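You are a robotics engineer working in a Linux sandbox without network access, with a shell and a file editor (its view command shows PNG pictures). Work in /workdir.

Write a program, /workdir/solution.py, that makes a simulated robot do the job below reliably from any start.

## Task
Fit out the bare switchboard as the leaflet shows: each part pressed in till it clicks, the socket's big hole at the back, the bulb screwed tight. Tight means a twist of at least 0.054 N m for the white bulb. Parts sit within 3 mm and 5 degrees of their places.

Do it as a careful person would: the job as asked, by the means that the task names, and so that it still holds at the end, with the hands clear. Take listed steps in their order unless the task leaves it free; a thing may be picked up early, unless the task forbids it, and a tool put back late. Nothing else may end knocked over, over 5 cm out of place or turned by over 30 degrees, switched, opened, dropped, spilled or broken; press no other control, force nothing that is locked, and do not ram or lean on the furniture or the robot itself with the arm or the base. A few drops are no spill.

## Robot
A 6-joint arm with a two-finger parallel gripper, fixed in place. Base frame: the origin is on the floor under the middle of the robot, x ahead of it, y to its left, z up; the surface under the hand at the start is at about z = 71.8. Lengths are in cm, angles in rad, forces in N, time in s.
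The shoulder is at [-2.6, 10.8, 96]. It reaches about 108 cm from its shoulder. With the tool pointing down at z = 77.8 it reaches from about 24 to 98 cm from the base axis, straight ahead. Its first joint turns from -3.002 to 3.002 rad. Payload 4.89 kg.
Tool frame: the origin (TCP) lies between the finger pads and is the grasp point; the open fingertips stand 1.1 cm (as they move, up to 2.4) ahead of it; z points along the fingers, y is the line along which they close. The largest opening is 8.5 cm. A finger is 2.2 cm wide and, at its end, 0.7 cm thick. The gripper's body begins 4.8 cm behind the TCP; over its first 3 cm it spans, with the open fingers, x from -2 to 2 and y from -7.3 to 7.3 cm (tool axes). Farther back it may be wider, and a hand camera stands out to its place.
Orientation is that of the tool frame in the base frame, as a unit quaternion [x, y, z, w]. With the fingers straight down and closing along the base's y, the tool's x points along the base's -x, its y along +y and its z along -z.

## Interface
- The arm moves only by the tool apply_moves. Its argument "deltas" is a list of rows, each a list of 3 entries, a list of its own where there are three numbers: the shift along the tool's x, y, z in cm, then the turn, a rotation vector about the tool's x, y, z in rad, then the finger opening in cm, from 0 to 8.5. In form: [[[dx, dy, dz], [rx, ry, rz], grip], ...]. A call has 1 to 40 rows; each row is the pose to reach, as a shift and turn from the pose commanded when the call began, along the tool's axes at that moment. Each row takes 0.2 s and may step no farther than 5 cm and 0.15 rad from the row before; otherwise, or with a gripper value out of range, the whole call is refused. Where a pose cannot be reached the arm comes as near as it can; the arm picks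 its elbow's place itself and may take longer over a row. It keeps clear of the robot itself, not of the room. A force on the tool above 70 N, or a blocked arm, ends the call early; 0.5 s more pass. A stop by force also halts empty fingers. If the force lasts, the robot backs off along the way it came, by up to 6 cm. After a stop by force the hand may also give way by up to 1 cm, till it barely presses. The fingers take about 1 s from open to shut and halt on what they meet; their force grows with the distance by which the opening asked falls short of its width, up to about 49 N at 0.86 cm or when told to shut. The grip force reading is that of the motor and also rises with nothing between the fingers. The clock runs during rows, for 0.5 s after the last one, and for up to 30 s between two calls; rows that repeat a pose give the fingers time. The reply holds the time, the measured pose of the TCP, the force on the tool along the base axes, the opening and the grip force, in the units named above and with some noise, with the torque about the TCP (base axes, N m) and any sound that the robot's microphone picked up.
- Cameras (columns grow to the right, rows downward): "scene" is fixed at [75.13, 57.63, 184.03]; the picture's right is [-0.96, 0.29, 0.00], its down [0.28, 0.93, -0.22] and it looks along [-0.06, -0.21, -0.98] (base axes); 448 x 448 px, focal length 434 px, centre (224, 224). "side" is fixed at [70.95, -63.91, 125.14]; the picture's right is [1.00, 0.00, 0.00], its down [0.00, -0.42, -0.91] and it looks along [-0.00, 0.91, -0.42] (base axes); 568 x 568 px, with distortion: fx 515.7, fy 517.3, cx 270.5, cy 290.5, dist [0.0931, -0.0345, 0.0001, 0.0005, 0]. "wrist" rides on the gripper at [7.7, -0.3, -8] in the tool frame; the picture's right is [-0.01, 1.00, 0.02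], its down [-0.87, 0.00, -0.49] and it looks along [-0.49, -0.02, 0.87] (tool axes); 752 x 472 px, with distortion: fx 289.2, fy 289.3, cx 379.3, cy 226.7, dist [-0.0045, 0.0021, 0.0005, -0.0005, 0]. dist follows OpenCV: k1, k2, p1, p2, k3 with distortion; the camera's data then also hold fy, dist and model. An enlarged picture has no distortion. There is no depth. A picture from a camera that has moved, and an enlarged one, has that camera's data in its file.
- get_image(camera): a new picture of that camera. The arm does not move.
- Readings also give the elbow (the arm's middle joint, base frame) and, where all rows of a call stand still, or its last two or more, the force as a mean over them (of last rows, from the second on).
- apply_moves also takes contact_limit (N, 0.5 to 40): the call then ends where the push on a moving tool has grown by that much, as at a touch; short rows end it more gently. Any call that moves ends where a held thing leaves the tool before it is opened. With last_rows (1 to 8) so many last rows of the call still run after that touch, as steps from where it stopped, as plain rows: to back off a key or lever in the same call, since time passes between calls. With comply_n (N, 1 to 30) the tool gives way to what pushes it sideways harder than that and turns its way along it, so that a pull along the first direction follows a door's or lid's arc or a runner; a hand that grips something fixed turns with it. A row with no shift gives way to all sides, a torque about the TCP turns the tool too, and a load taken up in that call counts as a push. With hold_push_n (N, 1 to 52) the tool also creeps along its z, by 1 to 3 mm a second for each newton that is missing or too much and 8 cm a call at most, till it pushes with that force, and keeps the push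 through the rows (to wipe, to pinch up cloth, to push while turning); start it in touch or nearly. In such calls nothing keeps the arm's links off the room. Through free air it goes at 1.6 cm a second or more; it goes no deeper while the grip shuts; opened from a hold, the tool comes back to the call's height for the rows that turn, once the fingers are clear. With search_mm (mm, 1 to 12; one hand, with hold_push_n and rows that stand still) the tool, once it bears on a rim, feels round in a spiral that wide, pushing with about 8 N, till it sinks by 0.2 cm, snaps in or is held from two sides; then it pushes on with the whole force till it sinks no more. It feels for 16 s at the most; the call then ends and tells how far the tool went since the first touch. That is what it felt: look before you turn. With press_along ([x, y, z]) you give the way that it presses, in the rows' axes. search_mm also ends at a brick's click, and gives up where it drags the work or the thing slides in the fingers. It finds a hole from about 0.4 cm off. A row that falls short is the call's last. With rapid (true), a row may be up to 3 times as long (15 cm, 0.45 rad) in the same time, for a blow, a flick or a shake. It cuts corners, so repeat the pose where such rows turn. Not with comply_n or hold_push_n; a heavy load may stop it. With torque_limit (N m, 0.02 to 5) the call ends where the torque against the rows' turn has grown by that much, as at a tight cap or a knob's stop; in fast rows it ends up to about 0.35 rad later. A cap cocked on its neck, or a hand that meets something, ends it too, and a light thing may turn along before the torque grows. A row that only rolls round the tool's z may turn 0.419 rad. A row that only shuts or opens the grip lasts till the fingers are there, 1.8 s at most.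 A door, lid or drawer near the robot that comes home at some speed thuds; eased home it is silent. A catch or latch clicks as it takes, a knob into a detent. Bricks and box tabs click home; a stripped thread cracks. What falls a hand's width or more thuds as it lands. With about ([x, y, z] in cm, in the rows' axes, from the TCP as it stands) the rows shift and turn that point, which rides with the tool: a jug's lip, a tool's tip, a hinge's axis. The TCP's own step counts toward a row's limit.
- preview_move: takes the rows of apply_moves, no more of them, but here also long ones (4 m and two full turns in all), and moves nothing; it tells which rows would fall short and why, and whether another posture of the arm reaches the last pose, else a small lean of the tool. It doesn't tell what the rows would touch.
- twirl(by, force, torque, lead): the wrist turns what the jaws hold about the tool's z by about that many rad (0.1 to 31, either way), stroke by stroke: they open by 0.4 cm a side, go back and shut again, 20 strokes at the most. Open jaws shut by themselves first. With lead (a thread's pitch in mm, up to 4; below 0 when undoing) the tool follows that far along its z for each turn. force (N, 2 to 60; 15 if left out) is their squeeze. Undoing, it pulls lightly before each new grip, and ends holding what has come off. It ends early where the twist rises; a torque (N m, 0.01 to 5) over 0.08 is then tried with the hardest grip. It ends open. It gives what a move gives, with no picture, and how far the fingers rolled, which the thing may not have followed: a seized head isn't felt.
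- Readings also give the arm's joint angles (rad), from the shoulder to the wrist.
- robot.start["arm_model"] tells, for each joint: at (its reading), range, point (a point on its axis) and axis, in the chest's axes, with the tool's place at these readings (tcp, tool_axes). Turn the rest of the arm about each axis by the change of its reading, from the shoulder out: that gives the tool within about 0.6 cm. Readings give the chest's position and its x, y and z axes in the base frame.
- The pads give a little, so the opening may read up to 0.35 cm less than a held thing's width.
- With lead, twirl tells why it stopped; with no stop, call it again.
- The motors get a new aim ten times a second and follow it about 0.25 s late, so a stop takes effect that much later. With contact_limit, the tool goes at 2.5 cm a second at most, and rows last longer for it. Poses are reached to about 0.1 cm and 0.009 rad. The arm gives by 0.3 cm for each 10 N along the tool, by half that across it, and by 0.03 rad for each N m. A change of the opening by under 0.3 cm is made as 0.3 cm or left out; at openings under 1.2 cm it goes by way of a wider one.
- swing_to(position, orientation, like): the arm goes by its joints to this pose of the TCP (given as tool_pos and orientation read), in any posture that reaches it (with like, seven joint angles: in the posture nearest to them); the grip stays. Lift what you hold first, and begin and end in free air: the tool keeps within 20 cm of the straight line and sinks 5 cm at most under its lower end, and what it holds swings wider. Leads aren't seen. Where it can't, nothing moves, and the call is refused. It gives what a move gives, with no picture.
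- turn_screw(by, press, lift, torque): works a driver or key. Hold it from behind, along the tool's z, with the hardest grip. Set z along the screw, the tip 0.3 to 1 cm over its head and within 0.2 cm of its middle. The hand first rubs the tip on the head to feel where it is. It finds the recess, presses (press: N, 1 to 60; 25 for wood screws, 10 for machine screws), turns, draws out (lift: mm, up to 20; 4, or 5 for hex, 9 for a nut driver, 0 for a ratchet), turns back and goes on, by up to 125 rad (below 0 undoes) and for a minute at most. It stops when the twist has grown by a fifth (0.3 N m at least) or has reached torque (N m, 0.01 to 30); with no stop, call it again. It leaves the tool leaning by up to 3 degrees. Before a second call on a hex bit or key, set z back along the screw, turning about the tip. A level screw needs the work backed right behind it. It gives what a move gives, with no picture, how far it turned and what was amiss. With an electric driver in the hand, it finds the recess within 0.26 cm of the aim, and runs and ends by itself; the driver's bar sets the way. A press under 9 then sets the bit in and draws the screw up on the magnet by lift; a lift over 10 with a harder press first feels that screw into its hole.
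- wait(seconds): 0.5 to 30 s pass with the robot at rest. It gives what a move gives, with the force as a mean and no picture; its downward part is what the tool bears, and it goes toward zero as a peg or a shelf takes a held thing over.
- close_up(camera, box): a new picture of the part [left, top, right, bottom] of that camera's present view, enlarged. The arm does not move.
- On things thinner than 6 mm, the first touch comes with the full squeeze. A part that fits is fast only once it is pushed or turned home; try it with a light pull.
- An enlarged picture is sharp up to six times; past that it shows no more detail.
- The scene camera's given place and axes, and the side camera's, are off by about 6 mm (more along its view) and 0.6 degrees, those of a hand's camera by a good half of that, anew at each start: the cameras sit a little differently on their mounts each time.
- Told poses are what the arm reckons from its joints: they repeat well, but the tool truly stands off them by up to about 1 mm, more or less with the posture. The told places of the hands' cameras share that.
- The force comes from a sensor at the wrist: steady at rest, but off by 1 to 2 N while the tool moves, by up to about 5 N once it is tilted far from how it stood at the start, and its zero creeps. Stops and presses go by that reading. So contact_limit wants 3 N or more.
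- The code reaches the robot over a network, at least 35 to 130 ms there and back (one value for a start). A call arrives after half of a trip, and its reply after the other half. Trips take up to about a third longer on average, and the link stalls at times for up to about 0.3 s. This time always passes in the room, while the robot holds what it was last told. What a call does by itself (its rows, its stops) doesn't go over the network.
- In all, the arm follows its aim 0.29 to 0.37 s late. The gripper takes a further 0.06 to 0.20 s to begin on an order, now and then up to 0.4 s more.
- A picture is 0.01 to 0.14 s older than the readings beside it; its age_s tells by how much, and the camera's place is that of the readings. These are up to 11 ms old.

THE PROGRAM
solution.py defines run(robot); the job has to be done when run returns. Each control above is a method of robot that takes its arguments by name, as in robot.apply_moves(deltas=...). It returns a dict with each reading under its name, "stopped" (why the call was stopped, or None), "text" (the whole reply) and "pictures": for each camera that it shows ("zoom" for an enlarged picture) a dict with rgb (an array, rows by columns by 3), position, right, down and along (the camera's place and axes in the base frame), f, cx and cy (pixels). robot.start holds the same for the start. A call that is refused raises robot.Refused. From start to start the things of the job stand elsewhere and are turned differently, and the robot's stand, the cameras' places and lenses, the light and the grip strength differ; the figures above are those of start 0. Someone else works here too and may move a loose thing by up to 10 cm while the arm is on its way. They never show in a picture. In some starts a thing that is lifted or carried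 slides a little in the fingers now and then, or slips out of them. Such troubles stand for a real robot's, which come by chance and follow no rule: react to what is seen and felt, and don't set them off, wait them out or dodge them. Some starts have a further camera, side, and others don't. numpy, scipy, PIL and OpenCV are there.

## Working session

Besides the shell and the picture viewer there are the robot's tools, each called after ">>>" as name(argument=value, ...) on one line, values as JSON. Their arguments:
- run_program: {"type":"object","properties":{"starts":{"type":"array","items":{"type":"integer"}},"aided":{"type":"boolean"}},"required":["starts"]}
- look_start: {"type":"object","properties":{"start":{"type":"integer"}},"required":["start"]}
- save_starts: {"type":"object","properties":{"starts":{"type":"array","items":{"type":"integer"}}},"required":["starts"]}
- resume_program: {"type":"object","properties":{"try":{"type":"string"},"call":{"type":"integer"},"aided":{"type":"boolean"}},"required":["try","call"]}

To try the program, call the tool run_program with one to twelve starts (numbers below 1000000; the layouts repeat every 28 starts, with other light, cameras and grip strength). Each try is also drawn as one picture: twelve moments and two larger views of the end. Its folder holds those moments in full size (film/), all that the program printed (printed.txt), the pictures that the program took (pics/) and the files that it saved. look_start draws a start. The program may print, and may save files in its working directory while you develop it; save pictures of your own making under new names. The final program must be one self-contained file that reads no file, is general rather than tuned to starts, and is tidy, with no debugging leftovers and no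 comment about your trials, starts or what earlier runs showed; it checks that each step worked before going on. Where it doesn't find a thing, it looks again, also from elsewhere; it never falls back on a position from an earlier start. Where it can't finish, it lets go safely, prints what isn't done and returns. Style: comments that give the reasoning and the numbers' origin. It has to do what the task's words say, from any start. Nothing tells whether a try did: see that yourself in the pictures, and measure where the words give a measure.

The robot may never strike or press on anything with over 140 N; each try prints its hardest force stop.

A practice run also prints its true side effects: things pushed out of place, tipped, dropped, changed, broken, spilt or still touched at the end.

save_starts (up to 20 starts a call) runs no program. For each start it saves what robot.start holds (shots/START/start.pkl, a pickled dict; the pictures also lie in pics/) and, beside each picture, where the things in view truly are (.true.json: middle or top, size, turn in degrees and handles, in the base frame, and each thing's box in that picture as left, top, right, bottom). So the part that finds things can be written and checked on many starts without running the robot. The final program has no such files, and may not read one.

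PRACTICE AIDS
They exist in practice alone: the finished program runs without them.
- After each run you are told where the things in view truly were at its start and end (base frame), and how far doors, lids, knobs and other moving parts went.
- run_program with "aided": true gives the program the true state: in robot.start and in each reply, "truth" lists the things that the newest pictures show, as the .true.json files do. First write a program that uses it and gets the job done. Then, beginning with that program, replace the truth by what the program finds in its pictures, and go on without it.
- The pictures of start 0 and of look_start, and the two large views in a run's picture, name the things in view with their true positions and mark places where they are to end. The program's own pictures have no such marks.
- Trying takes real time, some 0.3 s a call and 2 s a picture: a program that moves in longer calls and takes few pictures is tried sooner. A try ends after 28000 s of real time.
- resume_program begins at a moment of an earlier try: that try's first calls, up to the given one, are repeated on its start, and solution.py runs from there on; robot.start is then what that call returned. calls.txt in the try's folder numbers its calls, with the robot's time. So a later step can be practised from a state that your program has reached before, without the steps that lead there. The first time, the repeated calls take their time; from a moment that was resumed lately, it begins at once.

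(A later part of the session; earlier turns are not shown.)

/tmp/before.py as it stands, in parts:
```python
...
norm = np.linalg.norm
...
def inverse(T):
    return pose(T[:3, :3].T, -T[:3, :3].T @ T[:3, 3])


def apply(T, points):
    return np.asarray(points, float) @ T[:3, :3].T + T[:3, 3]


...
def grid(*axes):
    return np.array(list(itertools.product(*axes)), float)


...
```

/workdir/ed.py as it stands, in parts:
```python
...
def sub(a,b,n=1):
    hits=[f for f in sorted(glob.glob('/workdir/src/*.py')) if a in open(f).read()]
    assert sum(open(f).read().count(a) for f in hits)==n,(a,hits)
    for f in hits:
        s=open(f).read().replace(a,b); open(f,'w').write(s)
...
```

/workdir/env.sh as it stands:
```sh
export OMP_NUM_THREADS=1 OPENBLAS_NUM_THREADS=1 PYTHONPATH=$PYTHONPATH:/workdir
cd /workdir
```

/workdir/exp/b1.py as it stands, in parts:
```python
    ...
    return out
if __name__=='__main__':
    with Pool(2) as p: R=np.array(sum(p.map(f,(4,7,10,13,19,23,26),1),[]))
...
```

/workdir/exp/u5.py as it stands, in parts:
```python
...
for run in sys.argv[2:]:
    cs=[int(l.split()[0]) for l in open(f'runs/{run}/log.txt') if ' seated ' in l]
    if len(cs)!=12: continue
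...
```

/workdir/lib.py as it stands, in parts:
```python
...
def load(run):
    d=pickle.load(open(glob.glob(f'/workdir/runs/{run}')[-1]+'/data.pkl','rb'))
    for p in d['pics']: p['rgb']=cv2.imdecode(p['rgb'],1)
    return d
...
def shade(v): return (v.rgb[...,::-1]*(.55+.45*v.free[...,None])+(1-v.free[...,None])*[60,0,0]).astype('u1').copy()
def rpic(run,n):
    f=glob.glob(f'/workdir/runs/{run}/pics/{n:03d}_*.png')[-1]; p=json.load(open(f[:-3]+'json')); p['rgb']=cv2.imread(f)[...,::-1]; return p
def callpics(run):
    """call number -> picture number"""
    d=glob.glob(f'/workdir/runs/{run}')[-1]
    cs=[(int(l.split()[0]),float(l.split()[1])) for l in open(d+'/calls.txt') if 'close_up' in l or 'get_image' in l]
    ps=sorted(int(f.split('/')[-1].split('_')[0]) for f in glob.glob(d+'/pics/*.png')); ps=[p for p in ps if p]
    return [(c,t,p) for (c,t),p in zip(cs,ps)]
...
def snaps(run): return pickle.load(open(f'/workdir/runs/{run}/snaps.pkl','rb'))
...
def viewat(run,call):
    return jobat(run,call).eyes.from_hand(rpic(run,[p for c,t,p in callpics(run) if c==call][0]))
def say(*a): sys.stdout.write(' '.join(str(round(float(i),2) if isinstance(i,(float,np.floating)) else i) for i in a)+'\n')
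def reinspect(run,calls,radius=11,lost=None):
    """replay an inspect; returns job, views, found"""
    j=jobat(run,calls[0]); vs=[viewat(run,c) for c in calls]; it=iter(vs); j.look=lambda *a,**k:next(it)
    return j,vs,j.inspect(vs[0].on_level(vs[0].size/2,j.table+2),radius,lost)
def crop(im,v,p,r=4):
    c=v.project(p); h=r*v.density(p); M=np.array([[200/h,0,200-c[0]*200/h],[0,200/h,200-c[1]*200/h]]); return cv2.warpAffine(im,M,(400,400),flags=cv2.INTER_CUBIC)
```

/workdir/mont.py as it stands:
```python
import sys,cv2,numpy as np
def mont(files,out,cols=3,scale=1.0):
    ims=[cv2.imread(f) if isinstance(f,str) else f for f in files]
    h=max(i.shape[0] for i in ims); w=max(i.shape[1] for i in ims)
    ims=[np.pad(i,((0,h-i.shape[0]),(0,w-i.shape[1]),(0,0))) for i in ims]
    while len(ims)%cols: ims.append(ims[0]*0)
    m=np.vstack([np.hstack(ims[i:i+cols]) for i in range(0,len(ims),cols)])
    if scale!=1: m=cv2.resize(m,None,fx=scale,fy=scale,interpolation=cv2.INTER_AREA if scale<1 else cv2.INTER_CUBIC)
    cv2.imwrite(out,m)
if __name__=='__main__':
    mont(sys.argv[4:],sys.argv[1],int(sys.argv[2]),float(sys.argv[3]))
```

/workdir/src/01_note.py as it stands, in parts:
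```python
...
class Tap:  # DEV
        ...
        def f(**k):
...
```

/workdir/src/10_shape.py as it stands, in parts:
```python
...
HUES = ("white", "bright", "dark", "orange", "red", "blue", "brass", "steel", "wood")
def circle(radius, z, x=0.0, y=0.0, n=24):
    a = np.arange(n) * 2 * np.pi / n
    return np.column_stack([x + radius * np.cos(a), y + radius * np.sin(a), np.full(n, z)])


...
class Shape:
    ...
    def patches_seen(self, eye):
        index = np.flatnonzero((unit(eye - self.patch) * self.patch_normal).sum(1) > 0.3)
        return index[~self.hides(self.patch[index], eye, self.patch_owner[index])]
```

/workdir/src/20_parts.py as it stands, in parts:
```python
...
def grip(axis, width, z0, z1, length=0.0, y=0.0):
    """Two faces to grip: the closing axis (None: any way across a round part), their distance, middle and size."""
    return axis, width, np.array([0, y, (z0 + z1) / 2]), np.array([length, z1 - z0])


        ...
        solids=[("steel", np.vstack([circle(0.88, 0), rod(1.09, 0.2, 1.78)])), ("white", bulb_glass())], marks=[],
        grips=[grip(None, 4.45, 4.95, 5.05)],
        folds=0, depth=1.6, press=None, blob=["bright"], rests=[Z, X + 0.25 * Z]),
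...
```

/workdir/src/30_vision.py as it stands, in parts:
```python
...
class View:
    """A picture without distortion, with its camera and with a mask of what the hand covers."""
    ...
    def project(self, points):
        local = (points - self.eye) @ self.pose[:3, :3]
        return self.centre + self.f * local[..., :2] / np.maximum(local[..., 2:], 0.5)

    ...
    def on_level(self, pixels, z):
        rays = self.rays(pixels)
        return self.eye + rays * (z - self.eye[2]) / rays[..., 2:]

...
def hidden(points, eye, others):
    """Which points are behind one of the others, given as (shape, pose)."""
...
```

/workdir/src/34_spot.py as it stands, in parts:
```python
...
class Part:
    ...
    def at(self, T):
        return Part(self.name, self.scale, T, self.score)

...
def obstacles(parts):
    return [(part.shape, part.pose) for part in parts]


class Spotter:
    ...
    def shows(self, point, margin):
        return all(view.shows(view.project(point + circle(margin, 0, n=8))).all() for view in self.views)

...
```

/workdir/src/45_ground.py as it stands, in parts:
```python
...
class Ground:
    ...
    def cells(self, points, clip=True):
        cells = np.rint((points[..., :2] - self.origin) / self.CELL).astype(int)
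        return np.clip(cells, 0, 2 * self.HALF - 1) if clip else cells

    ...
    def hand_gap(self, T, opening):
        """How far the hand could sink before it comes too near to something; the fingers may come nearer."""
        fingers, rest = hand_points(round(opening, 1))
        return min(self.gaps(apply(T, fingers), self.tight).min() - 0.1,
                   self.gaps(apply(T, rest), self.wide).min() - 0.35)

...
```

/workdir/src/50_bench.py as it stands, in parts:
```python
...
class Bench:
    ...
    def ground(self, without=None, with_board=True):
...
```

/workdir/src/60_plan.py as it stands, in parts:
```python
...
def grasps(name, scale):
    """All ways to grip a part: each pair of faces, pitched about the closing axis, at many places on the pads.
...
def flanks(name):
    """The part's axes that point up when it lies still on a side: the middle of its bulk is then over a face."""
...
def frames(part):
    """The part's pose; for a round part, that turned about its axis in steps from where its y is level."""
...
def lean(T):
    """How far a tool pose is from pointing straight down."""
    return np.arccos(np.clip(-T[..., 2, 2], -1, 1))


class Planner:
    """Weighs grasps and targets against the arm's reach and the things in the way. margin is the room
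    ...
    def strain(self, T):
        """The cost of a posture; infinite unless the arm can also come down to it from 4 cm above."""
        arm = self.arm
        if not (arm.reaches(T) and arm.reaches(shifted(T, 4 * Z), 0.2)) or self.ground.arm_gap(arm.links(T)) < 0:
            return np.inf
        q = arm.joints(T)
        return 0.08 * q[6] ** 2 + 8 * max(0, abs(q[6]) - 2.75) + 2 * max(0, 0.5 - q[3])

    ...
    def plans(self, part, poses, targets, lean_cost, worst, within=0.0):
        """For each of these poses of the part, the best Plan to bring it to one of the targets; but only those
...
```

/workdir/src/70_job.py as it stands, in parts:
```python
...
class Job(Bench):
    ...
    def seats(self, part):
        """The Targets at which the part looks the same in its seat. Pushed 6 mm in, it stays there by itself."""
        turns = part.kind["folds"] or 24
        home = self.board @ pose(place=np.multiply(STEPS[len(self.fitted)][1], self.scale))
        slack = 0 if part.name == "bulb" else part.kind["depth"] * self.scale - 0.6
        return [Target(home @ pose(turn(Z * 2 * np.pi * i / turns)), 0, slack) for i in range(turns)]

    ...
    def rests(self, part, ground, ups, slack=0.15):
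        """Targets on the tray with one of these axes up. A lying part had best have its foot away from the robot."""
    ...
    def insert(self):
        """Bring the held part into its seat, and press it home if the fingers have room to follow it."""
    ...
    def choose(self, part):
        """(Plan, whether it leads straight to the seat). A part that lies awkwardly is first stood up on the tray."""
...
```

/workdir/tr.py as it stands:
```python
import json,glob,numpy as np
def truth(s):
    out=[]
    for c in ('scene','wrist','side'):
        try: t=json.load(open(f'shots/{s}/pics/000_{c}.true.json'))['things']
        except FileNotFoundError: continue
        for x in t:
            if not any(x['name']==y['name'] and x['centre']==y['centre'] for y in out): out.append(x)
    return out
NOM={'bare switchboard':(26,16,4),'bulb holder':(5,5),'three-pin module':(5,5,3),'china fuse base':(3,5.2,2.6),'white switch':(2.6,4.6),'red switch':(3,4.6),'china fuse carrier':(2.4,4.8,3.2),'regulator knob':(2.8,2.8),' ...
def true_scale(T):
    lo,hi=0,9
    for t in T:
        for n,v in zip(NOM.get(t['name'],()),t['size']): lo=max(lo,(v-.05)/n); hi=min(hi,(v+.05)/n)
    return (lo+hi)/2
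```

```bash
cd /workdir && . ./env.sh && cat > exp/v2.py <<'E'
from lib import *
P=np.array([31.1,65.5,72.7]); ims=[]
run='028_start316'
for c,t,p in callpics(run):
    if 28<c<66:
        v=viewat(run,c); px=v.project(P); ok=v.shows(v.project(P+circle(1.8,0,n=8))).all()
        say(c,px,v.size,ok,v.on_level(v.size/2,73))
        if (px>0).all() and (px<v.size).all():
            ims.append(crop(shade(v),v,P)); col=v.colours; say('   rgb',v.at(v.dev,v.project(P+circle(.4,0,n=4))).round().tolist(),v.cast)
            ims.append(crop((col[...,HUES.index('orange')]*255).astype('u1')[...,None].repeat(3,2),v,P))
mont(ims,'v/a.png',6,.6)
E
python3 exp/v2.py
```

```text
29 [555.88  83.7 ] [752 472] True [44.18 66.91 73.  ]
   rgb [[66.0, 56.0, 54.0], [78.0, 75.0, 81.0], [233.0, 183.0, 107.0], [230.0, 179.0, 106.0]] [1.1  1.01 0.89]
31 [655.69  -6.08] [752 472] False [44.5  68.28 73.  ]
33 [587.51   8.69] [752 472] False [44.9  67.62 73.  ]
   rgb [[73.0, 74.0, 79.0], [74.0, 72.0, 79.0], [214.0, 134.0, 60.0], [222.0, 151.0, 77.0]] [1.1  1.01 0.89]
35 [562.22 276.4 ] [752 472] True [38.48 57.72 73.  ]
   rgb [[223.0, 145.0, 65.0], [150.0, 131.0, 100.0], [232.0, 209.0, 153.0], [232.0, 176.0, 100.0]] [1.1  1.01 0.89]
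37 [608.09 277.51] [752 472] True [38.95 57.15 73.  ]
   rgb [[209.0, 170.0, 108.0], [125.0, 103.0, 80.0], [213.0, 164.0, 95.0], [211.0, 181.0, 125.0]] [1.1  1.01 0.89]
39 [ 826.28 -499.22] [752 472] False [50.39 78.72 73.  ]
41 [ 551.05 -474.06] [752 472] False [50.8  77.93 73.  ]
43 [1205.37 -280.84] [752 472] False [61.12 58.88 73.  ]
45 [1042.47 -264.22] [752 472] False [61.43 58.11 73.  ]
47 [243.39 -26.26] [752 472] False [27.76 77.82 73.  ]
49 [148.63  -7.55] [752 472] False [28.34 77.02 73.  ]
51 [1041.08   67.87] [752 472] False [55.08 48.42 73.  ]
53 [1019.5    74.42] [752 472] False [55.36 47.65 73.  ]
55 [ 333.21 -544.64] [752 472] False [33.82 88.14 73.  ]
57 [  14.44 -516.15] [752 472] False [34.37 87.45 73.  ]
59 [1541.9  -924.49] [752 472] False [66.93 69.11 73.  ]
61 [1114.5  -927.73] [752 472] False [67.31 68.53 73.  ]
63 [182.94 259.9 ] [752 472] True [21.83 67.19 73.  ]
   rgb [[135.0, 98.0, 63.0], [74.0, 66.0, 67.0], [220.0, 166.0, 94.0], [221.0, 167.0, 98.0]] [1.1  1.01 0.89]
65 [207.33 266.08] [752 472] True [22.45 66.62 73.  ]
   rgb [[233.0, 215.0, 166.0], [88.0, 61.0, 42.0], [231.0, 173.0, 91.0], [233.0, 211.0, 157.0]] [1.1  1.01 0.89]
```

View /workdir/v/a.png

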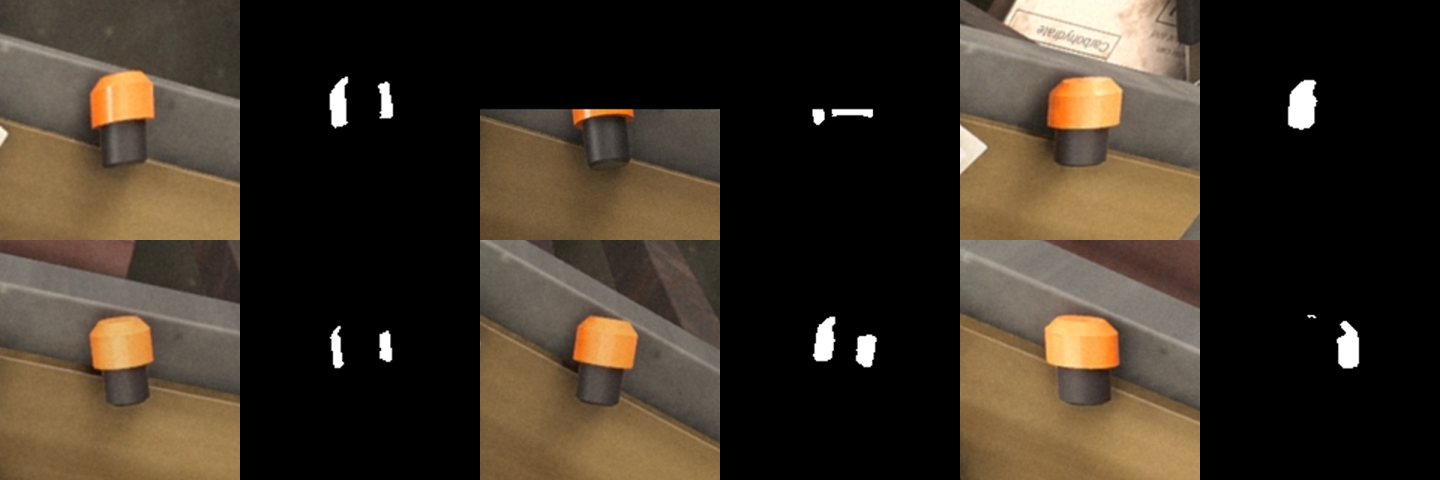

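```bash
cd /workdir && . ./env.sh && cat src/10_shape.py src/42_eyes.py src/01_note.py src/99_dev.py; ls runs | wc -l; ls runs/*/snaps.pkl | wc -l; df -h . | tail -1
```

```text
# ------------------------------------------------------------------ shapes

HUES = ("white", "bright", "dark", "orange", "red", "blue", "brass", "steel", "wood")


def circle(radius, z, x=0.0, y=0.0, n=24):
    a = np.arange(n) * 2 * np.pi / n
    return np.column_stack([x + radius * np.cos(a), y + radius * np.sin(a), np.full(n, z)])


def oblong(width, length, z, x=0.0, y=0.0):
    return np.array([[x + i * width / 2, y + j * length / 2, z] for i, j in ((-1, -1), (1, -1), (1, 1), (-1, 1))])


def box(width, length, z0, z1, x=0.0, y=0.0):
    return np.vstack([oblong(width, length, z, x, y) for z in (z0, z1)])


def rod(radius, z0, z1, x=0.0, y=0.0, n=24):
    return np.vstack([circle(radius, z, x, y, n) for z in (z0, z1)])


def rounded(core, radius):
    """The corners of a solid that is the core grown by a radius."""
    ways = unit(np.array([w for w in grid(*[(-1, 0, 1)] * 3) if w.any()]))
    return (core[:, None] + radius * ways).reshape(-1, 3)


def along_edge(a, b, spacing):
    """An edge cut into pieces (middle, direction, length)."""
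    n = max(1, round(norm(b - a) / spacing))
    return [(a + (b - a) * (i + 0.5) / n, unit(b - a), norm(b - a) / n) for i in range(n)]


def along_outline(outline, spacing):
    return [piece for a, b in zip(outline, np.roll(outline, -1, 0)) for piece in along_edge(a, b, spacing)]


class Shape:
    """A thing made of convex solids (colour, corners) and of flat marks on them (colour, outline)."""

    def __init__(self, solids, marks=(), scale=1.0, spacing=0.3):
        self.colours = [colour for colour, _ in solids]
        self.solids = [corners * scale for _, corners in solids]
        self.marks = [(colour, outline * scale) for colour, outline in marks]
        self.corners = np.vstack(self.solids)
        self.middle = (self.corners.min(0) + self.corners.max(0)) / 2
        self.radius = norm(self.corners - self.middle, axis=1).max()
        planes, edges, patches = [], [], []
        for index, (colour, corners) in enumerate(zip(self.colours, self.solids)):
            hull = ConvexHull(corners)
            normals = hull.equations[:, :3]
            planes.append(np.unique(hull.equations.round(6), axis=0))
            for face, (vertices, neighbours) in enumerate(zip(hull.simplices, hull.neighbors)):
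                for k, other in enumerate(neighbours):
                    bend = normals[face] @ normals[other]
                    if other > face and bend < 0.9999:
                        # A bend of under 53 degrees is a facet of something round: it shows only as outline.
                        edges += [(*piece, normals[face], normals[other], bend < 0.6, False, index, colour)
                                  for piece in along_edge(*corners[np.delete(vertices, k)], spacing)]
            patches += [(point, normal, index, HUES.index(colour))
                        for point, normal in self._scatter(hull, 2 * spacing)]
        for colour, outline in self.marks:
            normal = unit(np.cross(outline[1] - outline[0], outline[2] - outline[1]))
            edges += [(*piece, normal, np.cross(piece[1], normal), True, True, -1, colour)
                      for piece in along_outline(outline, spacing)]
        self.planes = np.vstack(planes)
        self.first_plane = np.cumsum([0] + [len(p) for p in planes[:-1]])
        (self.point, self.tangent, self.length, self.face_a, self.face_b, self.sharp, self.is_mark, self.owner,
         self.edge_colour) = map(np.array, zip(*edges))
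        self.patch, self.patch_normal, self.patch_owner, self.patch_hue = map(np.array, zip(*patches))

    @staticmethod
    def _scatter(hull, spacing):
        """Points spread evenly over a hull's faces (by an additive sequence), with their normals."""
        a, b, c = hull.points[hull.simplices].transpose(1, 0, 2)
        area = np.cumsum(norm(np.cross(b - a, c - a), axis=1)) / 2
        i = np.arange(max(4, int(area[-1] / spacing ** 2))) + 0.5
        face = np.searchsorted(area, i / len(i) * area[-1])
        u, v = np.sqrt(i * 0.7548777 % 1)[:, None], (i * 0.5698403 % 1)[:, None]
        return zip((1 - u) * a[face] + u * (1 - v) * b[face] + u * v * c[face], hull.equations[face, :3])

    def distance(self, points):
        """How far points (in the shape's frame) lie outside it, at least; below 0 inside."""
        heights = points @ self.planes[:, :3].T + self.planes[:, 3]
        return np.maximum.reduceat(heights, self.first_plane, axis=1).min(1)

    def hides(self, points, eye, owner=None):
        """Whether a solid, other than a point's own, lies between that point and the eye."""
        height = points @ self.planes[:, :3].T + self.planes[:, 3] + 0.004
        rise = (eye - points) @ self.planes[:, :3].T
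        cut = -height / np.where(abs(rise) < 1e-9, 1e-9, rise)
        enter = np.maximum.reduceat(np.where(rise < -1e-9, cut, 0), self.first_plane, axis=1)
        leave = np.minimum.reduceat(np.where(rise < -1e-9, 1, cut), self.first_plane, axis=1)
        crossed = np.minimum(leave, 1) > np.maximum(enter, 0)
        if owner is not None:
            crossed &= owner[:, None] != np.arange(len(self.solids))
        return crossed.any(1)

    def edges_seen(self, eye):
        """The edge pieces that show from the eye, and for each whether it bounds its solid or mark."""
        sight = eye - self.point
        a, b = (sight * self.face_a).sum(1) > 0, (sight * self.face_b).sum(1) > 0
        index = np.flatnonzero(np.where(self.is_mark, a, (a != b) | (a & self.sharp)))
        index = index[~self.hides(self.point[index], eye, self.owner[index])]
        return index, np.where(self.is_mark, self.edge_colour != "crease", a != b)[index]

    def patches_seen(self, eye):
        index = np.flatnonzero((unit(eye - self.patch) * self.patch_normal).sum(1) > 0.3)
        return index[~self.hides(self.patch[index], eye, self.patch_owner[index])]


# ------------------------------------------------------------------ the cameras


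class Eyes:
    """Takes pictures as Views. mount is how the hand camera truly sits, against its told place;
    cast is the tint of its enlarged pictures."""

    def __init__(self, robot, arm):
        self.robot, self.arm, self.mount, self.cast = robot, arm, np.eye(4), 1.0
        self.lens = robot.get_image(camera="wrist")["pictures"]["wrist"]
        self.bracket = inverse(arm.pose) @ camera_pose(self.lens)
        # The clear field lies between the picture's top edge and the fingertips; angles are from the tool's z.
        place, along = self.bracket[:3, 3], self.bracket[:3, 2]
        top = np.arctan2(-along[0], along[2]) - np.arctan(self.lens["cy"] / self.lens["f"])
        tips = np.arctan2(place[0] - PAD_WIDTH / 2, tip_reach(WIDE_OPEN) - place[2])
        self.field_middle, self.field_half = (tips + top) / 2, (tips - top) / 2

    def scene(self):
        return View(self.robot.get_image(camera="scene")["pictures"]["scene"])

    def wide(self):
        return self.from_hand(self.robot.get_image(camera="wrist")["pictures"]["wrist"])

    def zoom(self, point, radius):
        """An enlarged picture that shows radius above and below the point, and 1.6 times that to the sides."""
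        lens, local = self.lens, apply(inverse(self.arm.pose @ self.bracket @ self.mount), point)
        size, depth = np.array(lens["rgb"].shape[1::-1]), max(local[2], 3)
        half = size * np.clip(radius * lens["f"] / depth / size[1], 1 / 12, 1 / 2)
        middle = np.clip([lens["cx"], lens["cy"]] + lens["f"] * local[:2] / depth, half, size - half)
        corners = [int(edge) for edge in (*(middle - half), *(middle + half))]
        return self.from_hand(self.robot.close_up(camera="wrist", box=corners)["pictures"]["zoom"])

    def from_hand(self, picture):
        view = View(picture, self.mount, self.cast)
        for low, high in hand_boxes(np.clip(self.arm.width, 0, WIDE_OPEN))[:12]:
            view.cover(apply(self.tool(view), grid(*zip(low - 0.08, high + 0.08))))
        return view

    def tool(self, view):
        """The tool's pose when a view was taken, finer than the rounded readings tell it."""
        return view.told @ inverse(self.bracket)

    def vantage(self, point, distance, yaw, lean=0.0, side=0.0):
        """The tool pose that has a point in the clear field, side rad off its middle, with the tool leaning out."""
        R = turn(Z * yaw) @ DOWN @ turn(-Y * lean)
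        sight = unit(np.array([-np.tan(self.field_middle), np.tan(side), 1]))
        return pose(R, point - R @ (sight * distance + self.bracket[:3, 3]))


import time, pickle, traceback, base64  # DEV
np.set_printoptions(precision=2, suppress=True, linewidth=200)  # DEV
RESUME = None  # DEV
ONE_STEP = True  # DEV


class Tap:  # DEV
    n, job, snaps, log = 0, None, {}, []

    def __init__(s, r): s.r = r; s.start = r.start; s.Refused = r.Refused

    def __getattr__(s, name):
        def f(**k):
            Tap.n += 1
            o = getattr(s.r, name)(**k)
            j = Tap.job
            if o.get("stopped") and "changed by as much" not in o["stopped"] and name != "twirl": note("    stop:", o["stopped"][:110])
            if j:
                P = lambda p: p and (p.name, p.pose.copy())
                Tap.snaps[Tap.n] = dict({a: b for a, b in j.__dict__.items() if a not in ("arm", "eyes") and not callable(b)}, clutter=list(j.clutter), loose=[P(p) for p in j.loose],
                                        fitted=[P(p) for p in j.fitted], held=P(j.held), mount=j.eyes.mount, cast=j.eyes.cast, bracket=j.eyes.bracket, opening=j.arm.opening,
                                        reply={a: b for a, b in o.items() if a != "pictures"}, call=(name, k), width=j.arm.width)
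            return o
        return f


def note(*items):  # DEV
    Tap.log.append(f"{Tap.n} " + " ".join(str(round(float(i), 2) if isinstance(i, (float, np.floating)) else i) for i in items))


def print(*items, _print=print, **k):  # DEV
    note("!!", *items); _print(*items, **k)


def restore(j, d):  # DEV
    j.picked, j.felt, j.fast, j.doubts = [], [], False, set()
    for a, b in d.items():
        if a not in ("mount", "cast", "bracket", "opening", "reply", "call", "width"): setattr(j, a, b)
    P = lambda p: p and Part(p[0], j.scale, p[1])
    j.loose, j.fitted, j.held = [P(p) for p in j.loose], [P(p) for p in j.fitted], P(j.held)
    j.eyes.mount, j.eyes.cast, j.arm.opening = d["mount"], d.get("cast", (1.04, 1.01, .95)), d["opening"]




def run(robot, _run=run, _init=Job.__init__):  # DEV
    def init(j, r):
        _init(j, r); Tap.job = j
        if RESUME:
            restore(j, pickle.loads(base64.b64decode(RESUME))); j.look_round = j.survey = lambda: None
            if ONE_STEP:
                def one(f=j.fit_next): f(); raise Trouble("dev stop")
                j.fit_next = one
    Job.__init__ = init
    try:
        _run(Tap(robot))
    except Exception:
        note(traceback.format_exc()); raise
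    finally:
        note("end", time.process_time())
        open("log.txt", "w").write("\n".join(Tap.log) + "\n"); pickle.dump(Tap.snaps, open("snaps.pkl", "wb"))
135
109
/dev/vda        252G  9.6G   72G  12% /
```

```bash
cd /workdir && . ./env.sh && cat > exp/v3.py <<'E'
from lib import *
import os, multiprocessing as mp
def one(d):
    run=os.path.basename(os.path.dirname(d)); out=[]
    try:
        S=snaps(run); m={c:p for c,t,p in callpics(run)}
    except Exception as e: return out
    cs=[int(l.split()[0]) for l in open(f'runs/{run}/log.txt') if ' seen [(' in l][:16]
    for c in cs:
        if c not in m or c+1 not in S or 'cast' not in S[c]: continue
        s=S[c+1]; v=View(rpic(run,m[c]),s['mount'],s['cast'])
        raw=cv2.blur(v.rgb,(3,3)); low=((raw[::2,::2].astype('f4')+1)/v.cast).min(2); white=min(255,max(np.percentile(low,99),2.6*np.median(low)))
        parts=[Part(n,s['scale'],T) for n,T in s['loose']]
        for p in parts:
            if not v.shows(v.project(p.middle+circle(2.5,0,n=8))).all(): continue
            idx=p.shape.patches_seen(apply(inverse(p.pose),v.eye)); pts=apply(p.pose,p.shape.patch[idx]); px=v.project(pts)
            sh=v.shows(px)&~hidden(pts,v.eye,obstacles(q for q in parts if q is not p))
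            out.append(dict(run=run,c=c,name=p.name,cast=np.array(s['cast']),white=white,hue=p.shape.patch_hue[idx][sh],raw=v.at(raw,px[sh][:,None]+circle(2,0,n=4)[:,:2])))
        if s['tray'] is not None:
            pts=apply(s['tray'],grid(np.arange(-14,14,1.),np.arange(-10,10,1.),[1])*s['scale']); px=v.project(pts)
            sh=v.shows(px)&(np.min([norm((pts-p.middle)[:,:2],axis=1) for p in parts],0)>5)
            if sh.sum()>10: out.append(dict(run=run,c=c,name='tray',cast=np.array(s['cast']),white=white,hue=np.full(sh.sum(),8),raw=v.at(raw,px[sh][:,None]+circle(2,0,n=4)[:,:2])))
    return out
if __name__=='__main__':
    with mp.Pool(2) as P: R=sum(P.map(one,sorted(glob.glob('runs/*/snaps.pkl'))),[])
    pickle.dump(R,open('exp/cols.pkl','wb')); say(len(R))
E
time python3 exp/v3.py
```

```text
5172
real	0m28.900s
user	0m43.733s
sys	0m1.356s
```

```bash
cd /workdir && . ./env.sh && cat > exp/v4.py <<'E'
from lib import *
R=pickle.load(open('exp/cols.pkl','rb'))
def old(raw,cast,white):
    rgb=(raw.astype('f4')+1)/cast; r,g,b=np.moveaxis(rgb,-1,0); low,high=rgb.min(-1),rgb.max(-1)
    pale, warm = low > 0.62 * high, (b < 0.65 * r) & (g > 0.55 * r)
    return np.stack([pale & (low > 0.42 * white), pale & (low > 0.64 * white),(high < 0.5 * white) & (high - low < 24),
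      (b < 0.54 * r) & (g < 0.72 * r) & (g - b > 0.13 * r) & (r - g > 52),
      (g < 0.55 * r) & (g - b < 0.2 * r) & (r > 100), (b > 1.35 * r) & (b - r > 18), warm, low > 0.5 * high, warm],-1)
def rep(f,n=7):
    acc=collections.defaultdict(lambda:collections.defaultdict(list))
    for d in R:
        m=f(d['raw'],d['cast'],d['white'])
        if d['name']=='tray':
            for h in (0,1,3,4): acc['FALSE tray '+HUES[h]][d['run']].append(-m[:,0,h].mean())
            continue
        for h in set(d['hue']):
            k=d['hue']==h
            if k.sum()>=5:
                acc[HUES[h]+(' '+d['name'] if HUES[h] in('dark','white') else '')][d['run']].append(m.any(1)[k,h].mean())
                if HUES[h]=='brass': acc['FALSE brass orange'][d['run']].append(-m[k,0,3].mean())
                if HUES[h]=='red': acc['FALSE red orange'][d['run']].append(-m[k,0,3].mean())
                if HUES[h]=='orange': acc['FALSE orange red'][d['run']].append(-m[k,0,4].mean())
                if HUES[h]=='white': acc['bright '+d['name']][d['run']].append(m[k,0,1].mean())
    for k in sorted(acc):
        L=sorted((np.median(v),r) for r,v in acc[k].items())
        say(k.ljust(22),'med',np.median([a for a,_ in L]),'|',' '.join(f'{r[9:]}:{a:.2f}' for a,r in L[:n]))
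if __name__=='__main__':
    rep(old)
    C={d['run']:d['cast'] for d in R}; a=np.array(list(C.values())); say(a.min(0),a.max(0),a.mean(0),a.std(0))
    im=np.zeros((800,1600,3),'u1')
    for d in R:
        for h,col in ((8,(90,90,90)),(6,(0,255,255)),(4,(0,0,255)),(3,(0,255,0))):
            raw=d['raw'][d['hue']==h].astype('f4')
            raw=raw[np.ptp(raw,axis=1).max(1)<12][:(3 if h in(8,6) else 30),0]
            for q in raw:
                r,g,b=(q+1)/d['cast']
                cv2.circle(im,(int(g/r*780),int(790-q[0]*3)),1,col,-1); cv2.circle(im,(800+int(g/r*780),int(790-b/r*780)),1,col,-1)
    cv2.imwrite('v/a.png',im)
E
time python3 exp/v4.py
```

```text
FALSE brass orange     med 0.0 | 297:-0.12 87:-0.03 0:0.00 10:0.00 11:0.00 12:0.00 2:0.00
FALSE orange red       med 0.0 | 256:-0.30 97:-0.13 257:-0.12 81:-0.10 87:-0.08 254:-0.07 202:-0.07
FALSE red orange       med 0.0 | 303:-0.91 261:-0.85 152:-0.84 249:-0.83 140:-0.79 150:-0.78 26:-0.76
FALSE tray bright      med 0.0 | 259:-0.01 287:-0.01 0:0.00 10:0.00 11:0.00 12:0.00 2:0.00
FALSE tray orange      med 0.0 | 0:0.00 10:0.00 11:0.00 12:0.00 2:0.00 23:0.00 26:0.00
FALSE tray red         med 0.0 | 0:0.00 10:0.00 11:0.00 12:0.00 2:0.00 23:0.00 26:0.00
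FALSE tray white       med -0.08 | 259:-0.58 259:-0.53 314:-0.44 280:-0.44 0:-0.44 10:-0.42 269:-0.41
blue                   med 1.0 | 0:1.00 10:1.00 11:1.00 12:1.00 2:1.00 23:1.00 26:1.00
brass                  med 0.93 | 133:0.82 330:0.82 244:0.82 250:0.84 0:0.84 9:0.85 246:0.85
bright bulb            med 0.88 | 71:0.66 249:0.67 147:0.70 88:0.70 81:0.70 142:0.70 287:0.72
bright bulb holder     med 0.9 | 105:0.67 133:0.67 149:0.70 251:0.78 253:0.79 81:0.79 146:0.79
bright fuse base       med 0.87 | 71:0.52 239:0.56 88:0.56 11:0.58 323:0.62 299:0.64 142:0.64
bright fuse carrier    med 0.75 | 105:0.42 250:0.45 299:0.47 26:0.48 81:0.48 145:0.48 297:0.49
bright red switch      med 0.73 | 71:0.43 326:0.45 74:0.47 242:0.49 133:0.52 249:0.53 303:0.53
bright regulator       med 0.95 | 287:0.79 10:0.82 133:0.87 315:0.88 142:0.89 290:0.89 251:0.90
bright socket          med 0.95 | 108:0.89 118:0.90 23:0.90 6:0.92 73:0.92 239:0.92 269:0.92
bright white switch    med 0.93 | 71:0.61 242:0.69 239:0.69 74:0.76 323:0.77 326:0.77 72:0.81
dark bulb holder       med 1.0 | 85:0.80 10:1.00 2:1.00 7:1.00 8:1.00 9:1.00 63:1.00
dark knob              med 1.0 | 315:0.95 287:0.97 259:0.97 7:0.97 259:0.98 147:0.99 0:1.00
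dark pilot lamp        med 1.0 | 269:0.83 292:0.85 103:0.88 2:0.90 5:0.90 83:0.90 301:0.90
dark red switch        med 1.0 | 304:0.98 0:1.00 10:1.00 11:1.00 12:1.00 2:1.00 23:1.00
dark regulator         med 1.0 | 0:1.00 10:1.00 11:1.00 12:1.00 2:1.00 23:1.00 26:1.00
dark socket            med 1.0 | 256:0.79 88:0.80 304:0.97 304:0.97 26:0.98 78:0.98 292:0.98
dark white switch      med 1.0 | 241:0.89 0:1.00 10:1.00 11:1.00 12:1.00 2:1.00 23:1.00
orange                 med 1.0 | 259:0.52 8:0.55 259:0.62 241:0.75 261:0.78 151:0.80 328:0.81
red                    med 0.95 | 152:0.74 140:0.83 142:0.84 0:0.85 70:0.85 322:0.85 280:0.86
steel                  med 1.0 | 0:1.00 10:1.00 11:1.00 12:1.00 2:1.00 23:1.00 26:1.00
white bulb             med 1.0 | 133:0.95 147:0.96 287:0.96 88:0.96 142:0.97 71:0.97 174:0.97
white bulb holder      med 1.0 | 0:1.00 10:1.00 11:1.00 12:1.00 2:1.00 23:1.00 26:1.00
white fuse base        med 1.0 | 11:0.88 10:0.91 150:0.91 246:0.91 330:0.92 78:0.93 290:0.94
white fuse carrier     med 1.0 | 280:0.90 105:0.92 301:0.92 297:0.93 142:0.93 145:0.93 259:0.93
white red switch       med 1.0 | 326:0.81 242:0.81 8:0.88 74:0.90 260:0.94 290:0.98 0:1.00
white regulator        med 1.0 | 287:0.93 251:0.99 251:0.99 146:0.99 293:0.99 133:0.99 0:1.00
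white socket           med 0.99 | 71:0.95 142:0.97 249:0.97 72:0.97 240:0.97 240:0.97 328:0.98
white white switch     med 1.0 | 74:0.98 0:1.00 10:1.00 11:1.00 12:1.00 2:1.00 23:1.00
[0.98 0.97 0.84] [1.14 1.1  1.  ] [1.05 1.02 0.93] [0.03 0.02 0.03]
real	0m1.394s
user	0m1.309s
sys	0m0.075s
```

View /workdir/v/a.png

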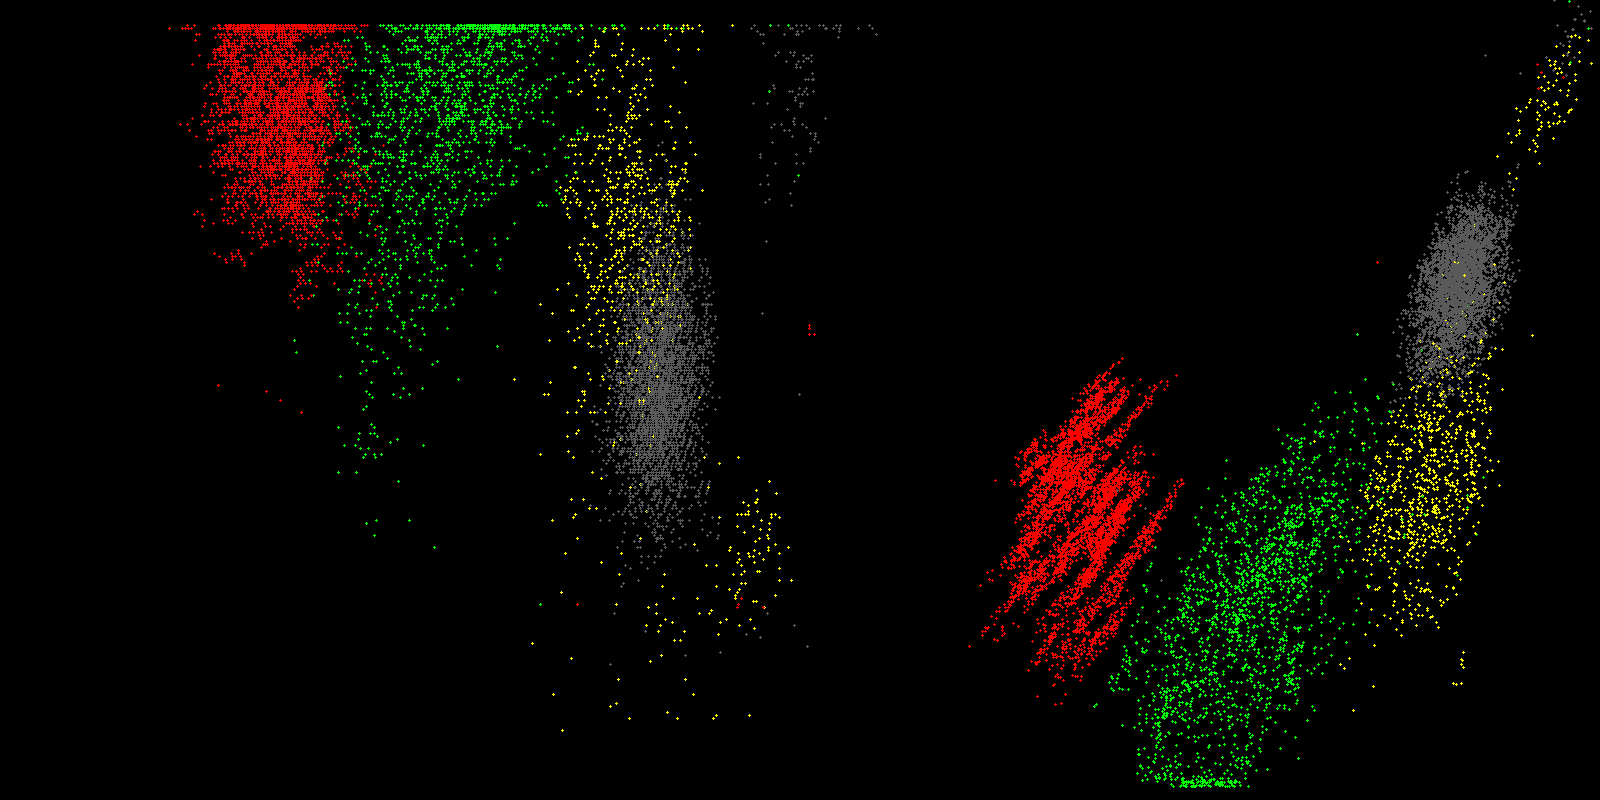

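```bash
cd /workdir && . ./env.sh && cat > exp/v5.py <<'E'
import sys; sys.path.insert(0,'exp')
from v4 import *
import io,contextlib
for d in R:
    if d['name']=='pilot lamp':
        k=d['hue']==3; m=old(d['raw'],d['cast'],d['white']).any(1)[k,3].mean()
        if m<.7: say(d['run'],d['c'],m,d['cast'],np.percentile(d['raw'][k,0],[20,50,80],axis=0).round().tolist())
def new(raw,cast,white):
    m=old(raw,cast,white)
    rgb=(raw.astype('f4')+1)/cast; r,g,b=np.moveaxis(rgb,-1,0)
    r=r*np.interp(raw[...,0],(235,255),(1,1.25))
    m[...,3]=(b < 0.54 * r) & (g < 0.72 * r) & (g - b > 0.13 * r) & (r - g > 45)
    m[...,4]=(g < 0.55 * r) & (g - b < 0.2 * r) & (r > 100)
    return m
s=io.StringIO()
with contextlib.redirect_stdout(s): rep(new)
say('\n'.join(l for l in s.getvalue().splitlines() if 'orange' in l or l.startswith('red') or 'tray red' in l))
for d in R:
    if d['name']=='pilot lamp':
        k=d['hue']==3; m=new(d['raw'],d['cast'],d['white']).any(1)[k,3].mean()
        if m<.85: say(d['run'],d['c'],m,d['cast'],np.percentile(d['raw'][k,0],[20,50,80],axis=0).round().tolist())
E
python3 exp/v5.py
```

```text
014_start8 36 0.55 [1.09 1.   0.91] [[212.0, 141.0, 77.0], [254.0, 174.0, 102.0], [255.0, 186.0, 112.0]]
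014_start8 178 0.42 [1.09 1.   0.91] [[253.0, 144.0, 63.0], [254.0, 169.0, 102.0], [255.0, 183.0, 116.0]]
023_start241 36 0.62 [1.05 1.04 0.92] [[147.0, 95.0, 29.0], [190.0, 128.0, 48.0], [207.0, 148.0, 66.0]]
023_start241 181 0.67 [1.05 1.04 0.92] [[168.0, 104.0, 25.0], [197.0, 129.0, 39.0], [218.0, 157.0, 68.0]]
024_start259 55 0.55 [1.07 1.01 0.91] [[243.0, 149.0, 43.0], [252.0, 165.0, 59.0], [255.0, 200.0, 88.0]]
025_start259 32 0.46 [1.07 1.01 0.91] [[253.0, 155.0, 36.0], [254.0, 181.0, 52.0], [255.0, 204.0, 75.0]]
025_start259 36 0.54 [1.07 1.01 0.91] [[157.0, 91.0, 39.0], [252.0, 178.0, 65.0], [255.0, 202.0, 86.0]]
025_start259 146 0.5 [1.07 1.01 0.91] [[179.0, 103.0, 35.0], [252.0, 172.0, 54.0], [254.0, 192.0, 84.0]]
025_start259 165 0.53 [1.07 1.01 0.91] [[237.0, 130.0, 14.0], [254.0, 145.0, 30.0], [255.0, 190.0, 77.0]]
025_start293 164 0.67 [1.12 1.01 0.87] [[250.0, 131.0, 49.0], [254.0, 154.0, 68.0], [255.0, 181.0, 110.0]]
028_start241 36 0.62 [1.05 1.04 0.92] [[146.0, 95.0, 29.0], [188.0, 124.0, 47.0], [210.0, 151.0, 66.0]]
028_start241 185 0.67 [1.05 1.04 0.92] [[165.0, 102.0, 25.0], [194.0, 126.0, 37.0], [218.0, 157.0, 70.0]]
028_start328 174 0.6 [1.11 1.03 0.86] [[237.0, 113.0, 25.0], [254.0, 150.0, 42.0], [255.0, 185.0, 69.0]]
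FALSE brass orange     med 0.0 | 297:-0.34 87:-0.33 293:-0.28 259:-0.21 323:-0.17 259:-0.13 72:-0.11
FALSE orange red       med 0.0 | 202:-0.50 247:-0.47 256:-0.44 257:-0.38 87:-0.37 2:-0.27 10:-0.21
FALSE red orange       med 0.0 | 303:-0.91 152:-0.84 249:-0.83 140:-0.79 26:-0.76 261:-0.52 328:-0.44
FALSE tray orange      med 0.0 | 0:0.00 10:0.00 11:0.00 12:0.00 2:0.00 23:0.00 26:0.00
FALSE tray red         med 0.0 | 0:0.00 10:0.00 11:0.00 12:0.00 2:0.00 23:0.00 26:0.00
orange                 med 1.0 | 151:0.80 241:0.82 261:0.89 241:0.91 290:0.92 142:0.92 150:0.93
red                    med 0.95 | 152:0.74 140:0.83 142:0.84 0:0.85 280:0.86 2:0.86 330:0.89
014_start11 184 0.8 [1.03 1.   0.96] [[161.0, 81.0, 12.0], [232.0, 126.0, 38.0], [235.0, 153.0, 65.0]]
015_start62 149 0.83 [1.01 1.04 0.95] [[145.0, 88.0, 55.0], [229.0, 154.0, 78.0], [236.0, 177.0, 99.0]]
015_start72 32 0.85 [1.04 0.99 0.96] [[143.0, 77.0, 7.0], [166.0, 86.0, 17.0], [243.0, 151.0, 76.0]]
017_start133 80 0.84 [1.04 1.03 0.93] [[125.0, 65.0, 5.0], [164.0, 89.0, 17.0], [204.0, 124.0, 33.0]]
017_start87 168 0.8 [1.12 1.01 0.87] [[227.0, 106.0, 53.0], [242.0, 121.0, 68.0], [254.0, 153.0, 107.0]]
017_start97 54 0.8 [1.07 1.01 0.92] [[169.0, 73.0, 29.0], [198.0, 84.0, 41.0], [204.0, 93.0, 70.0]]
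022_start149 140 0.82 [1.04 1.01 0.95] [[180.0, 104.0, 41.0], [215.0, 131.0, 58.0], [224.0, 157.0, 95.0]]
022_start150 33 0.8 [1.   1.02 0.98] [[79.0, 60.0, 22.0], [216.0, 126.0, 46.0], [252.0, 153.0, 73.0]]
022_start150 37 0.8 [1.   1.02 0.98] [[83.0, 71.0, 25.0], [172.0, 116.0, 64.0], [247.0, 154.0, 81.0]]
022_start150 115 0.8 [1.   1.02 0.98] [[81.0, 59.0, 27.0], [214.0, 122.0, 40.0], [246.0, 146.0, 61.0]]
022_start151 36 0.8 [0.99 1.02 0.99] [[175.0, 85.0, 25.0], [245.0, 143.0, 59.0], [249.0, 167.0, 91.0]]
022_start151 145 0.8 [0.99 1.02 0.99] [[170.0, 77.0, 17.0], [244.0, 132.0, 50.0], [252.0, 152.0, 70.0]]
022_start202 138 0.77 [1.07 0.97 0.96] [[158.0, 75.0, 51.0], [240.0, 126.0, 80.0], [254.0, 163.0, 129.0]]
023_start238 164 0.85 [1.06 1.01 0.93] [[163.0, 85.0, 32.0], [205.0, 122.0, 61.0], [206.0, 132.0, 67.0]]
023_start241 36 0.75 [1.05 1.04 0.92] [[147.0, 95.0, 29.0], [190.0, 128.0, 48.0], [207.0, 148.0, 66.0]]
023_start241 181 0.78 [1.05 1.04 0.92] [[168.0, 104.0, 25.0], [197.0, 129.0, 39.0], [218.0, 157.0, 68.0]]
023_start241 200 0.82 [1.05 1.04 0.92] [[141.0, 93.0, 19.0], [177.0, 116.0, 34.0], [195.0, 134.0, 48.0]]
023_start244 48 0.78 [1.05 1.   0.94] [[230.0, 112.0, 53.0], [236.0, 123.0, 68.0], [241.0, 183.0, 148.0]]
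023_start251 37 0.82 [1.05 1.04 0.9 ] [[161.0, 81.0, 60.0], [212.0, 126.0, 75.0], [224.0, 146.0, 82.0]]
024_start256 177 0.82 [1.01 1.08 0.91] [[161.0, 67.0, 22.0], [210.0, 93.0, 34.0], [254.0, 138.0, 79.0]]
024_start261 153 0.81 [1.14 1.03 0.84] [[202.0, 106.0, 20.0], [224.0, 131.0, 42.0], [234.0, 146.0, 63.0]]
025_start287 122 0.82 [1.06 1.   0.94] [[136.0, 66.0, 22.0], [202.0, 105.0, 36.0], [230.0, 134.0, 58.0]]
025_start290 32 0.78 [1.05 1.01 0.93] [[77.0, 38.0, 5.0], [226.0, 127.0, 12.0], [244.0, 149.0, 40.0]]
025_start290 36 0.73 [1.05 1.01 0.93] [[65.0, 51.0, 13.0], [115.0, 70.0, 29.0], [180.0, 107.0, 50.0]]
025_start290 112 0.8 [1.05 1.01 0.93] [[64.0, 46.0, 10.0], [174.0, 96.0, 18.0], [250.0, 143.0, 39.0]]
028_start241 36 0.75 [1.05 1.04 0.92] [[146.0, 95.0, 29.0], [188.0, 124.0, 47.0], [210.0, 151.0, 66.0]]
028_start241 185 0.78 [1.05 1.04 0.92] [[165.0, 102.0, 25.0], [194.0, 126.0, 37.0], [218.0, 157.0, 70.0]]
028_start315 172 0.77 [1.1  0.99 0.91] [[153.0, 77.0, 25.0], [227.0, 133.0, 45.0], [231.0, 148.0, 70.0]]
028_start328 48 0.7 [1.11 1.03 0.86] [[222.0, 106.0, 17.0], [232.0, 128.0, 32.0], [234.0, 190.0, 116.0]]
```

```bash
cd /workdir && . ./env.sh && cat ed.py && python3 - <<'E'
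from ed import *
sub('''        grips=[grip(None, 4.45, 4.95, 5.05)],''','''        grips=[grip(None, 4.45, 4.95, 5.05), grip(None, 2.18, 0.2, 1.78)],''')
E
cat > exp/v6.py <<'E'
from lib import *
j,vs,found=reinspect('028_start241',[539,541],7)
p=found[0]
t=time.time(); plan,direct=j.choose(p); say(plan,direct, time.time()-t)
E
python3 exp/v6.py
```

```text
import glob
def sub(a,b,n=1):
    hits=[f for f in sorted(glob.glob('/workdir/src/*.py')) if a in open(f).read()]
    assert sum(open(f).read().count(a) for f in hits)==n,(a,hits)
    for f in hits:
        s=open(f).read().replace(a,b); open(f,'w').write(s)
def block(a,z,b):
    """replace from a up to (not including) z"""
    f,=[f for f in glob.glob('/workdir/src/*.py') if a in open(f).read()]; s=open(f).read(); assert s.count(a)==1; i=s.index(a); k=s.index(z,i+1) if z else len(s)
    open(f,'w').write(s[:i]+b+s[k:])
None False 2.62
```

```bash
cd /workdir && . ./env.sh && cat > exp/v1.py <<'E'
from lib import *
j,vs,found=reinspect('028_start241',[539,541],7)
p=found[0]
g=j.ground(p); pl=Planner(j.arm,g)
res=[]
for F in frames(p):
    for gr in grasps('bulb',j.scale):
        T=F@gr.pose
        if lean(T)<1.4 and gr.width<3:
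            res.append((min(g.hand_gap(T,gr.width+m) for m in (0,.25,.5)),np.degrees(lean(T)),np.degrees(lean(gr.pose)),gr.cost,pl.strain(T),np.degrees(np.arcsin(T[2,1]))))
res.sort(reverse=True)
for r in res[:12]: say(np.array(r))
say(len(res),sum(r[0]>0 for r in res))
between=[t.pose for t in j.rests(p,g,flanks('bulb'))]; say(len(between))
on=Planner(j.arm,g,margin=.12).plans(p,between,j.seats(p),j.REST_LEAN,8,within=1.2); say(len(on),[round(o.cost,1) for o in on][:5])
c=g.cells(p.middle); w=g.exact[c[1]-70:c[1]+70,c[0]-70:c[0]+70]; im=cv2.resize(np.clip((w-j.board[2,3]+1)*55,0,255).astype('u1'),None,fx=6,fy=6,interpolation=0)[...,None].repeat(3,2).copy()
for s in p.shape.solids: cv2.polylines(im,[cv2.convexHull((((apply(p.pose,s)[:,:2]-g.origin)/g.CELL-c+70.5)*6).astype('i4'))],True,(0,255,0))
cv2.imwrite('v/a.png',im[::-1])
E
python3 exp/v1.py
```

```text
[-0.29 23.46 54.    2.28  0.24 -0.  ]
[-0.29 23.46 54.    2.28  0.16  0.  ]
[-0.33 17.46 60.    2.24  0.25 -0.  ]
[-0.33 17.46 60.    2.24  0.15  0.  ]
[-0.36 23.46 54.    1.94  0.24 -0.  ]
[-0.36 23.46 54.    1.94  0.16  0.  ]
[-0.38 18.25 66.    2.27  0.27 14.63]
[ -0.38  18.25  66.     2.27   0.14 -14.63]
[-0.46 18.54 96.    2.14  0.32 -0.  ]
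[-0.46 18.54 96.    2.14  0.11  0.  ]
[-0.48 11.46 66.    2.27  0.26 -0.  ]
[-0.48 11.46 66.    2.27  0.14  0.  ]
2110 0
240
214 [np.float64(2.2), np.float64(2.2), np.float64(2.2), np.float64(2.2), np.float64(2.2)]
```

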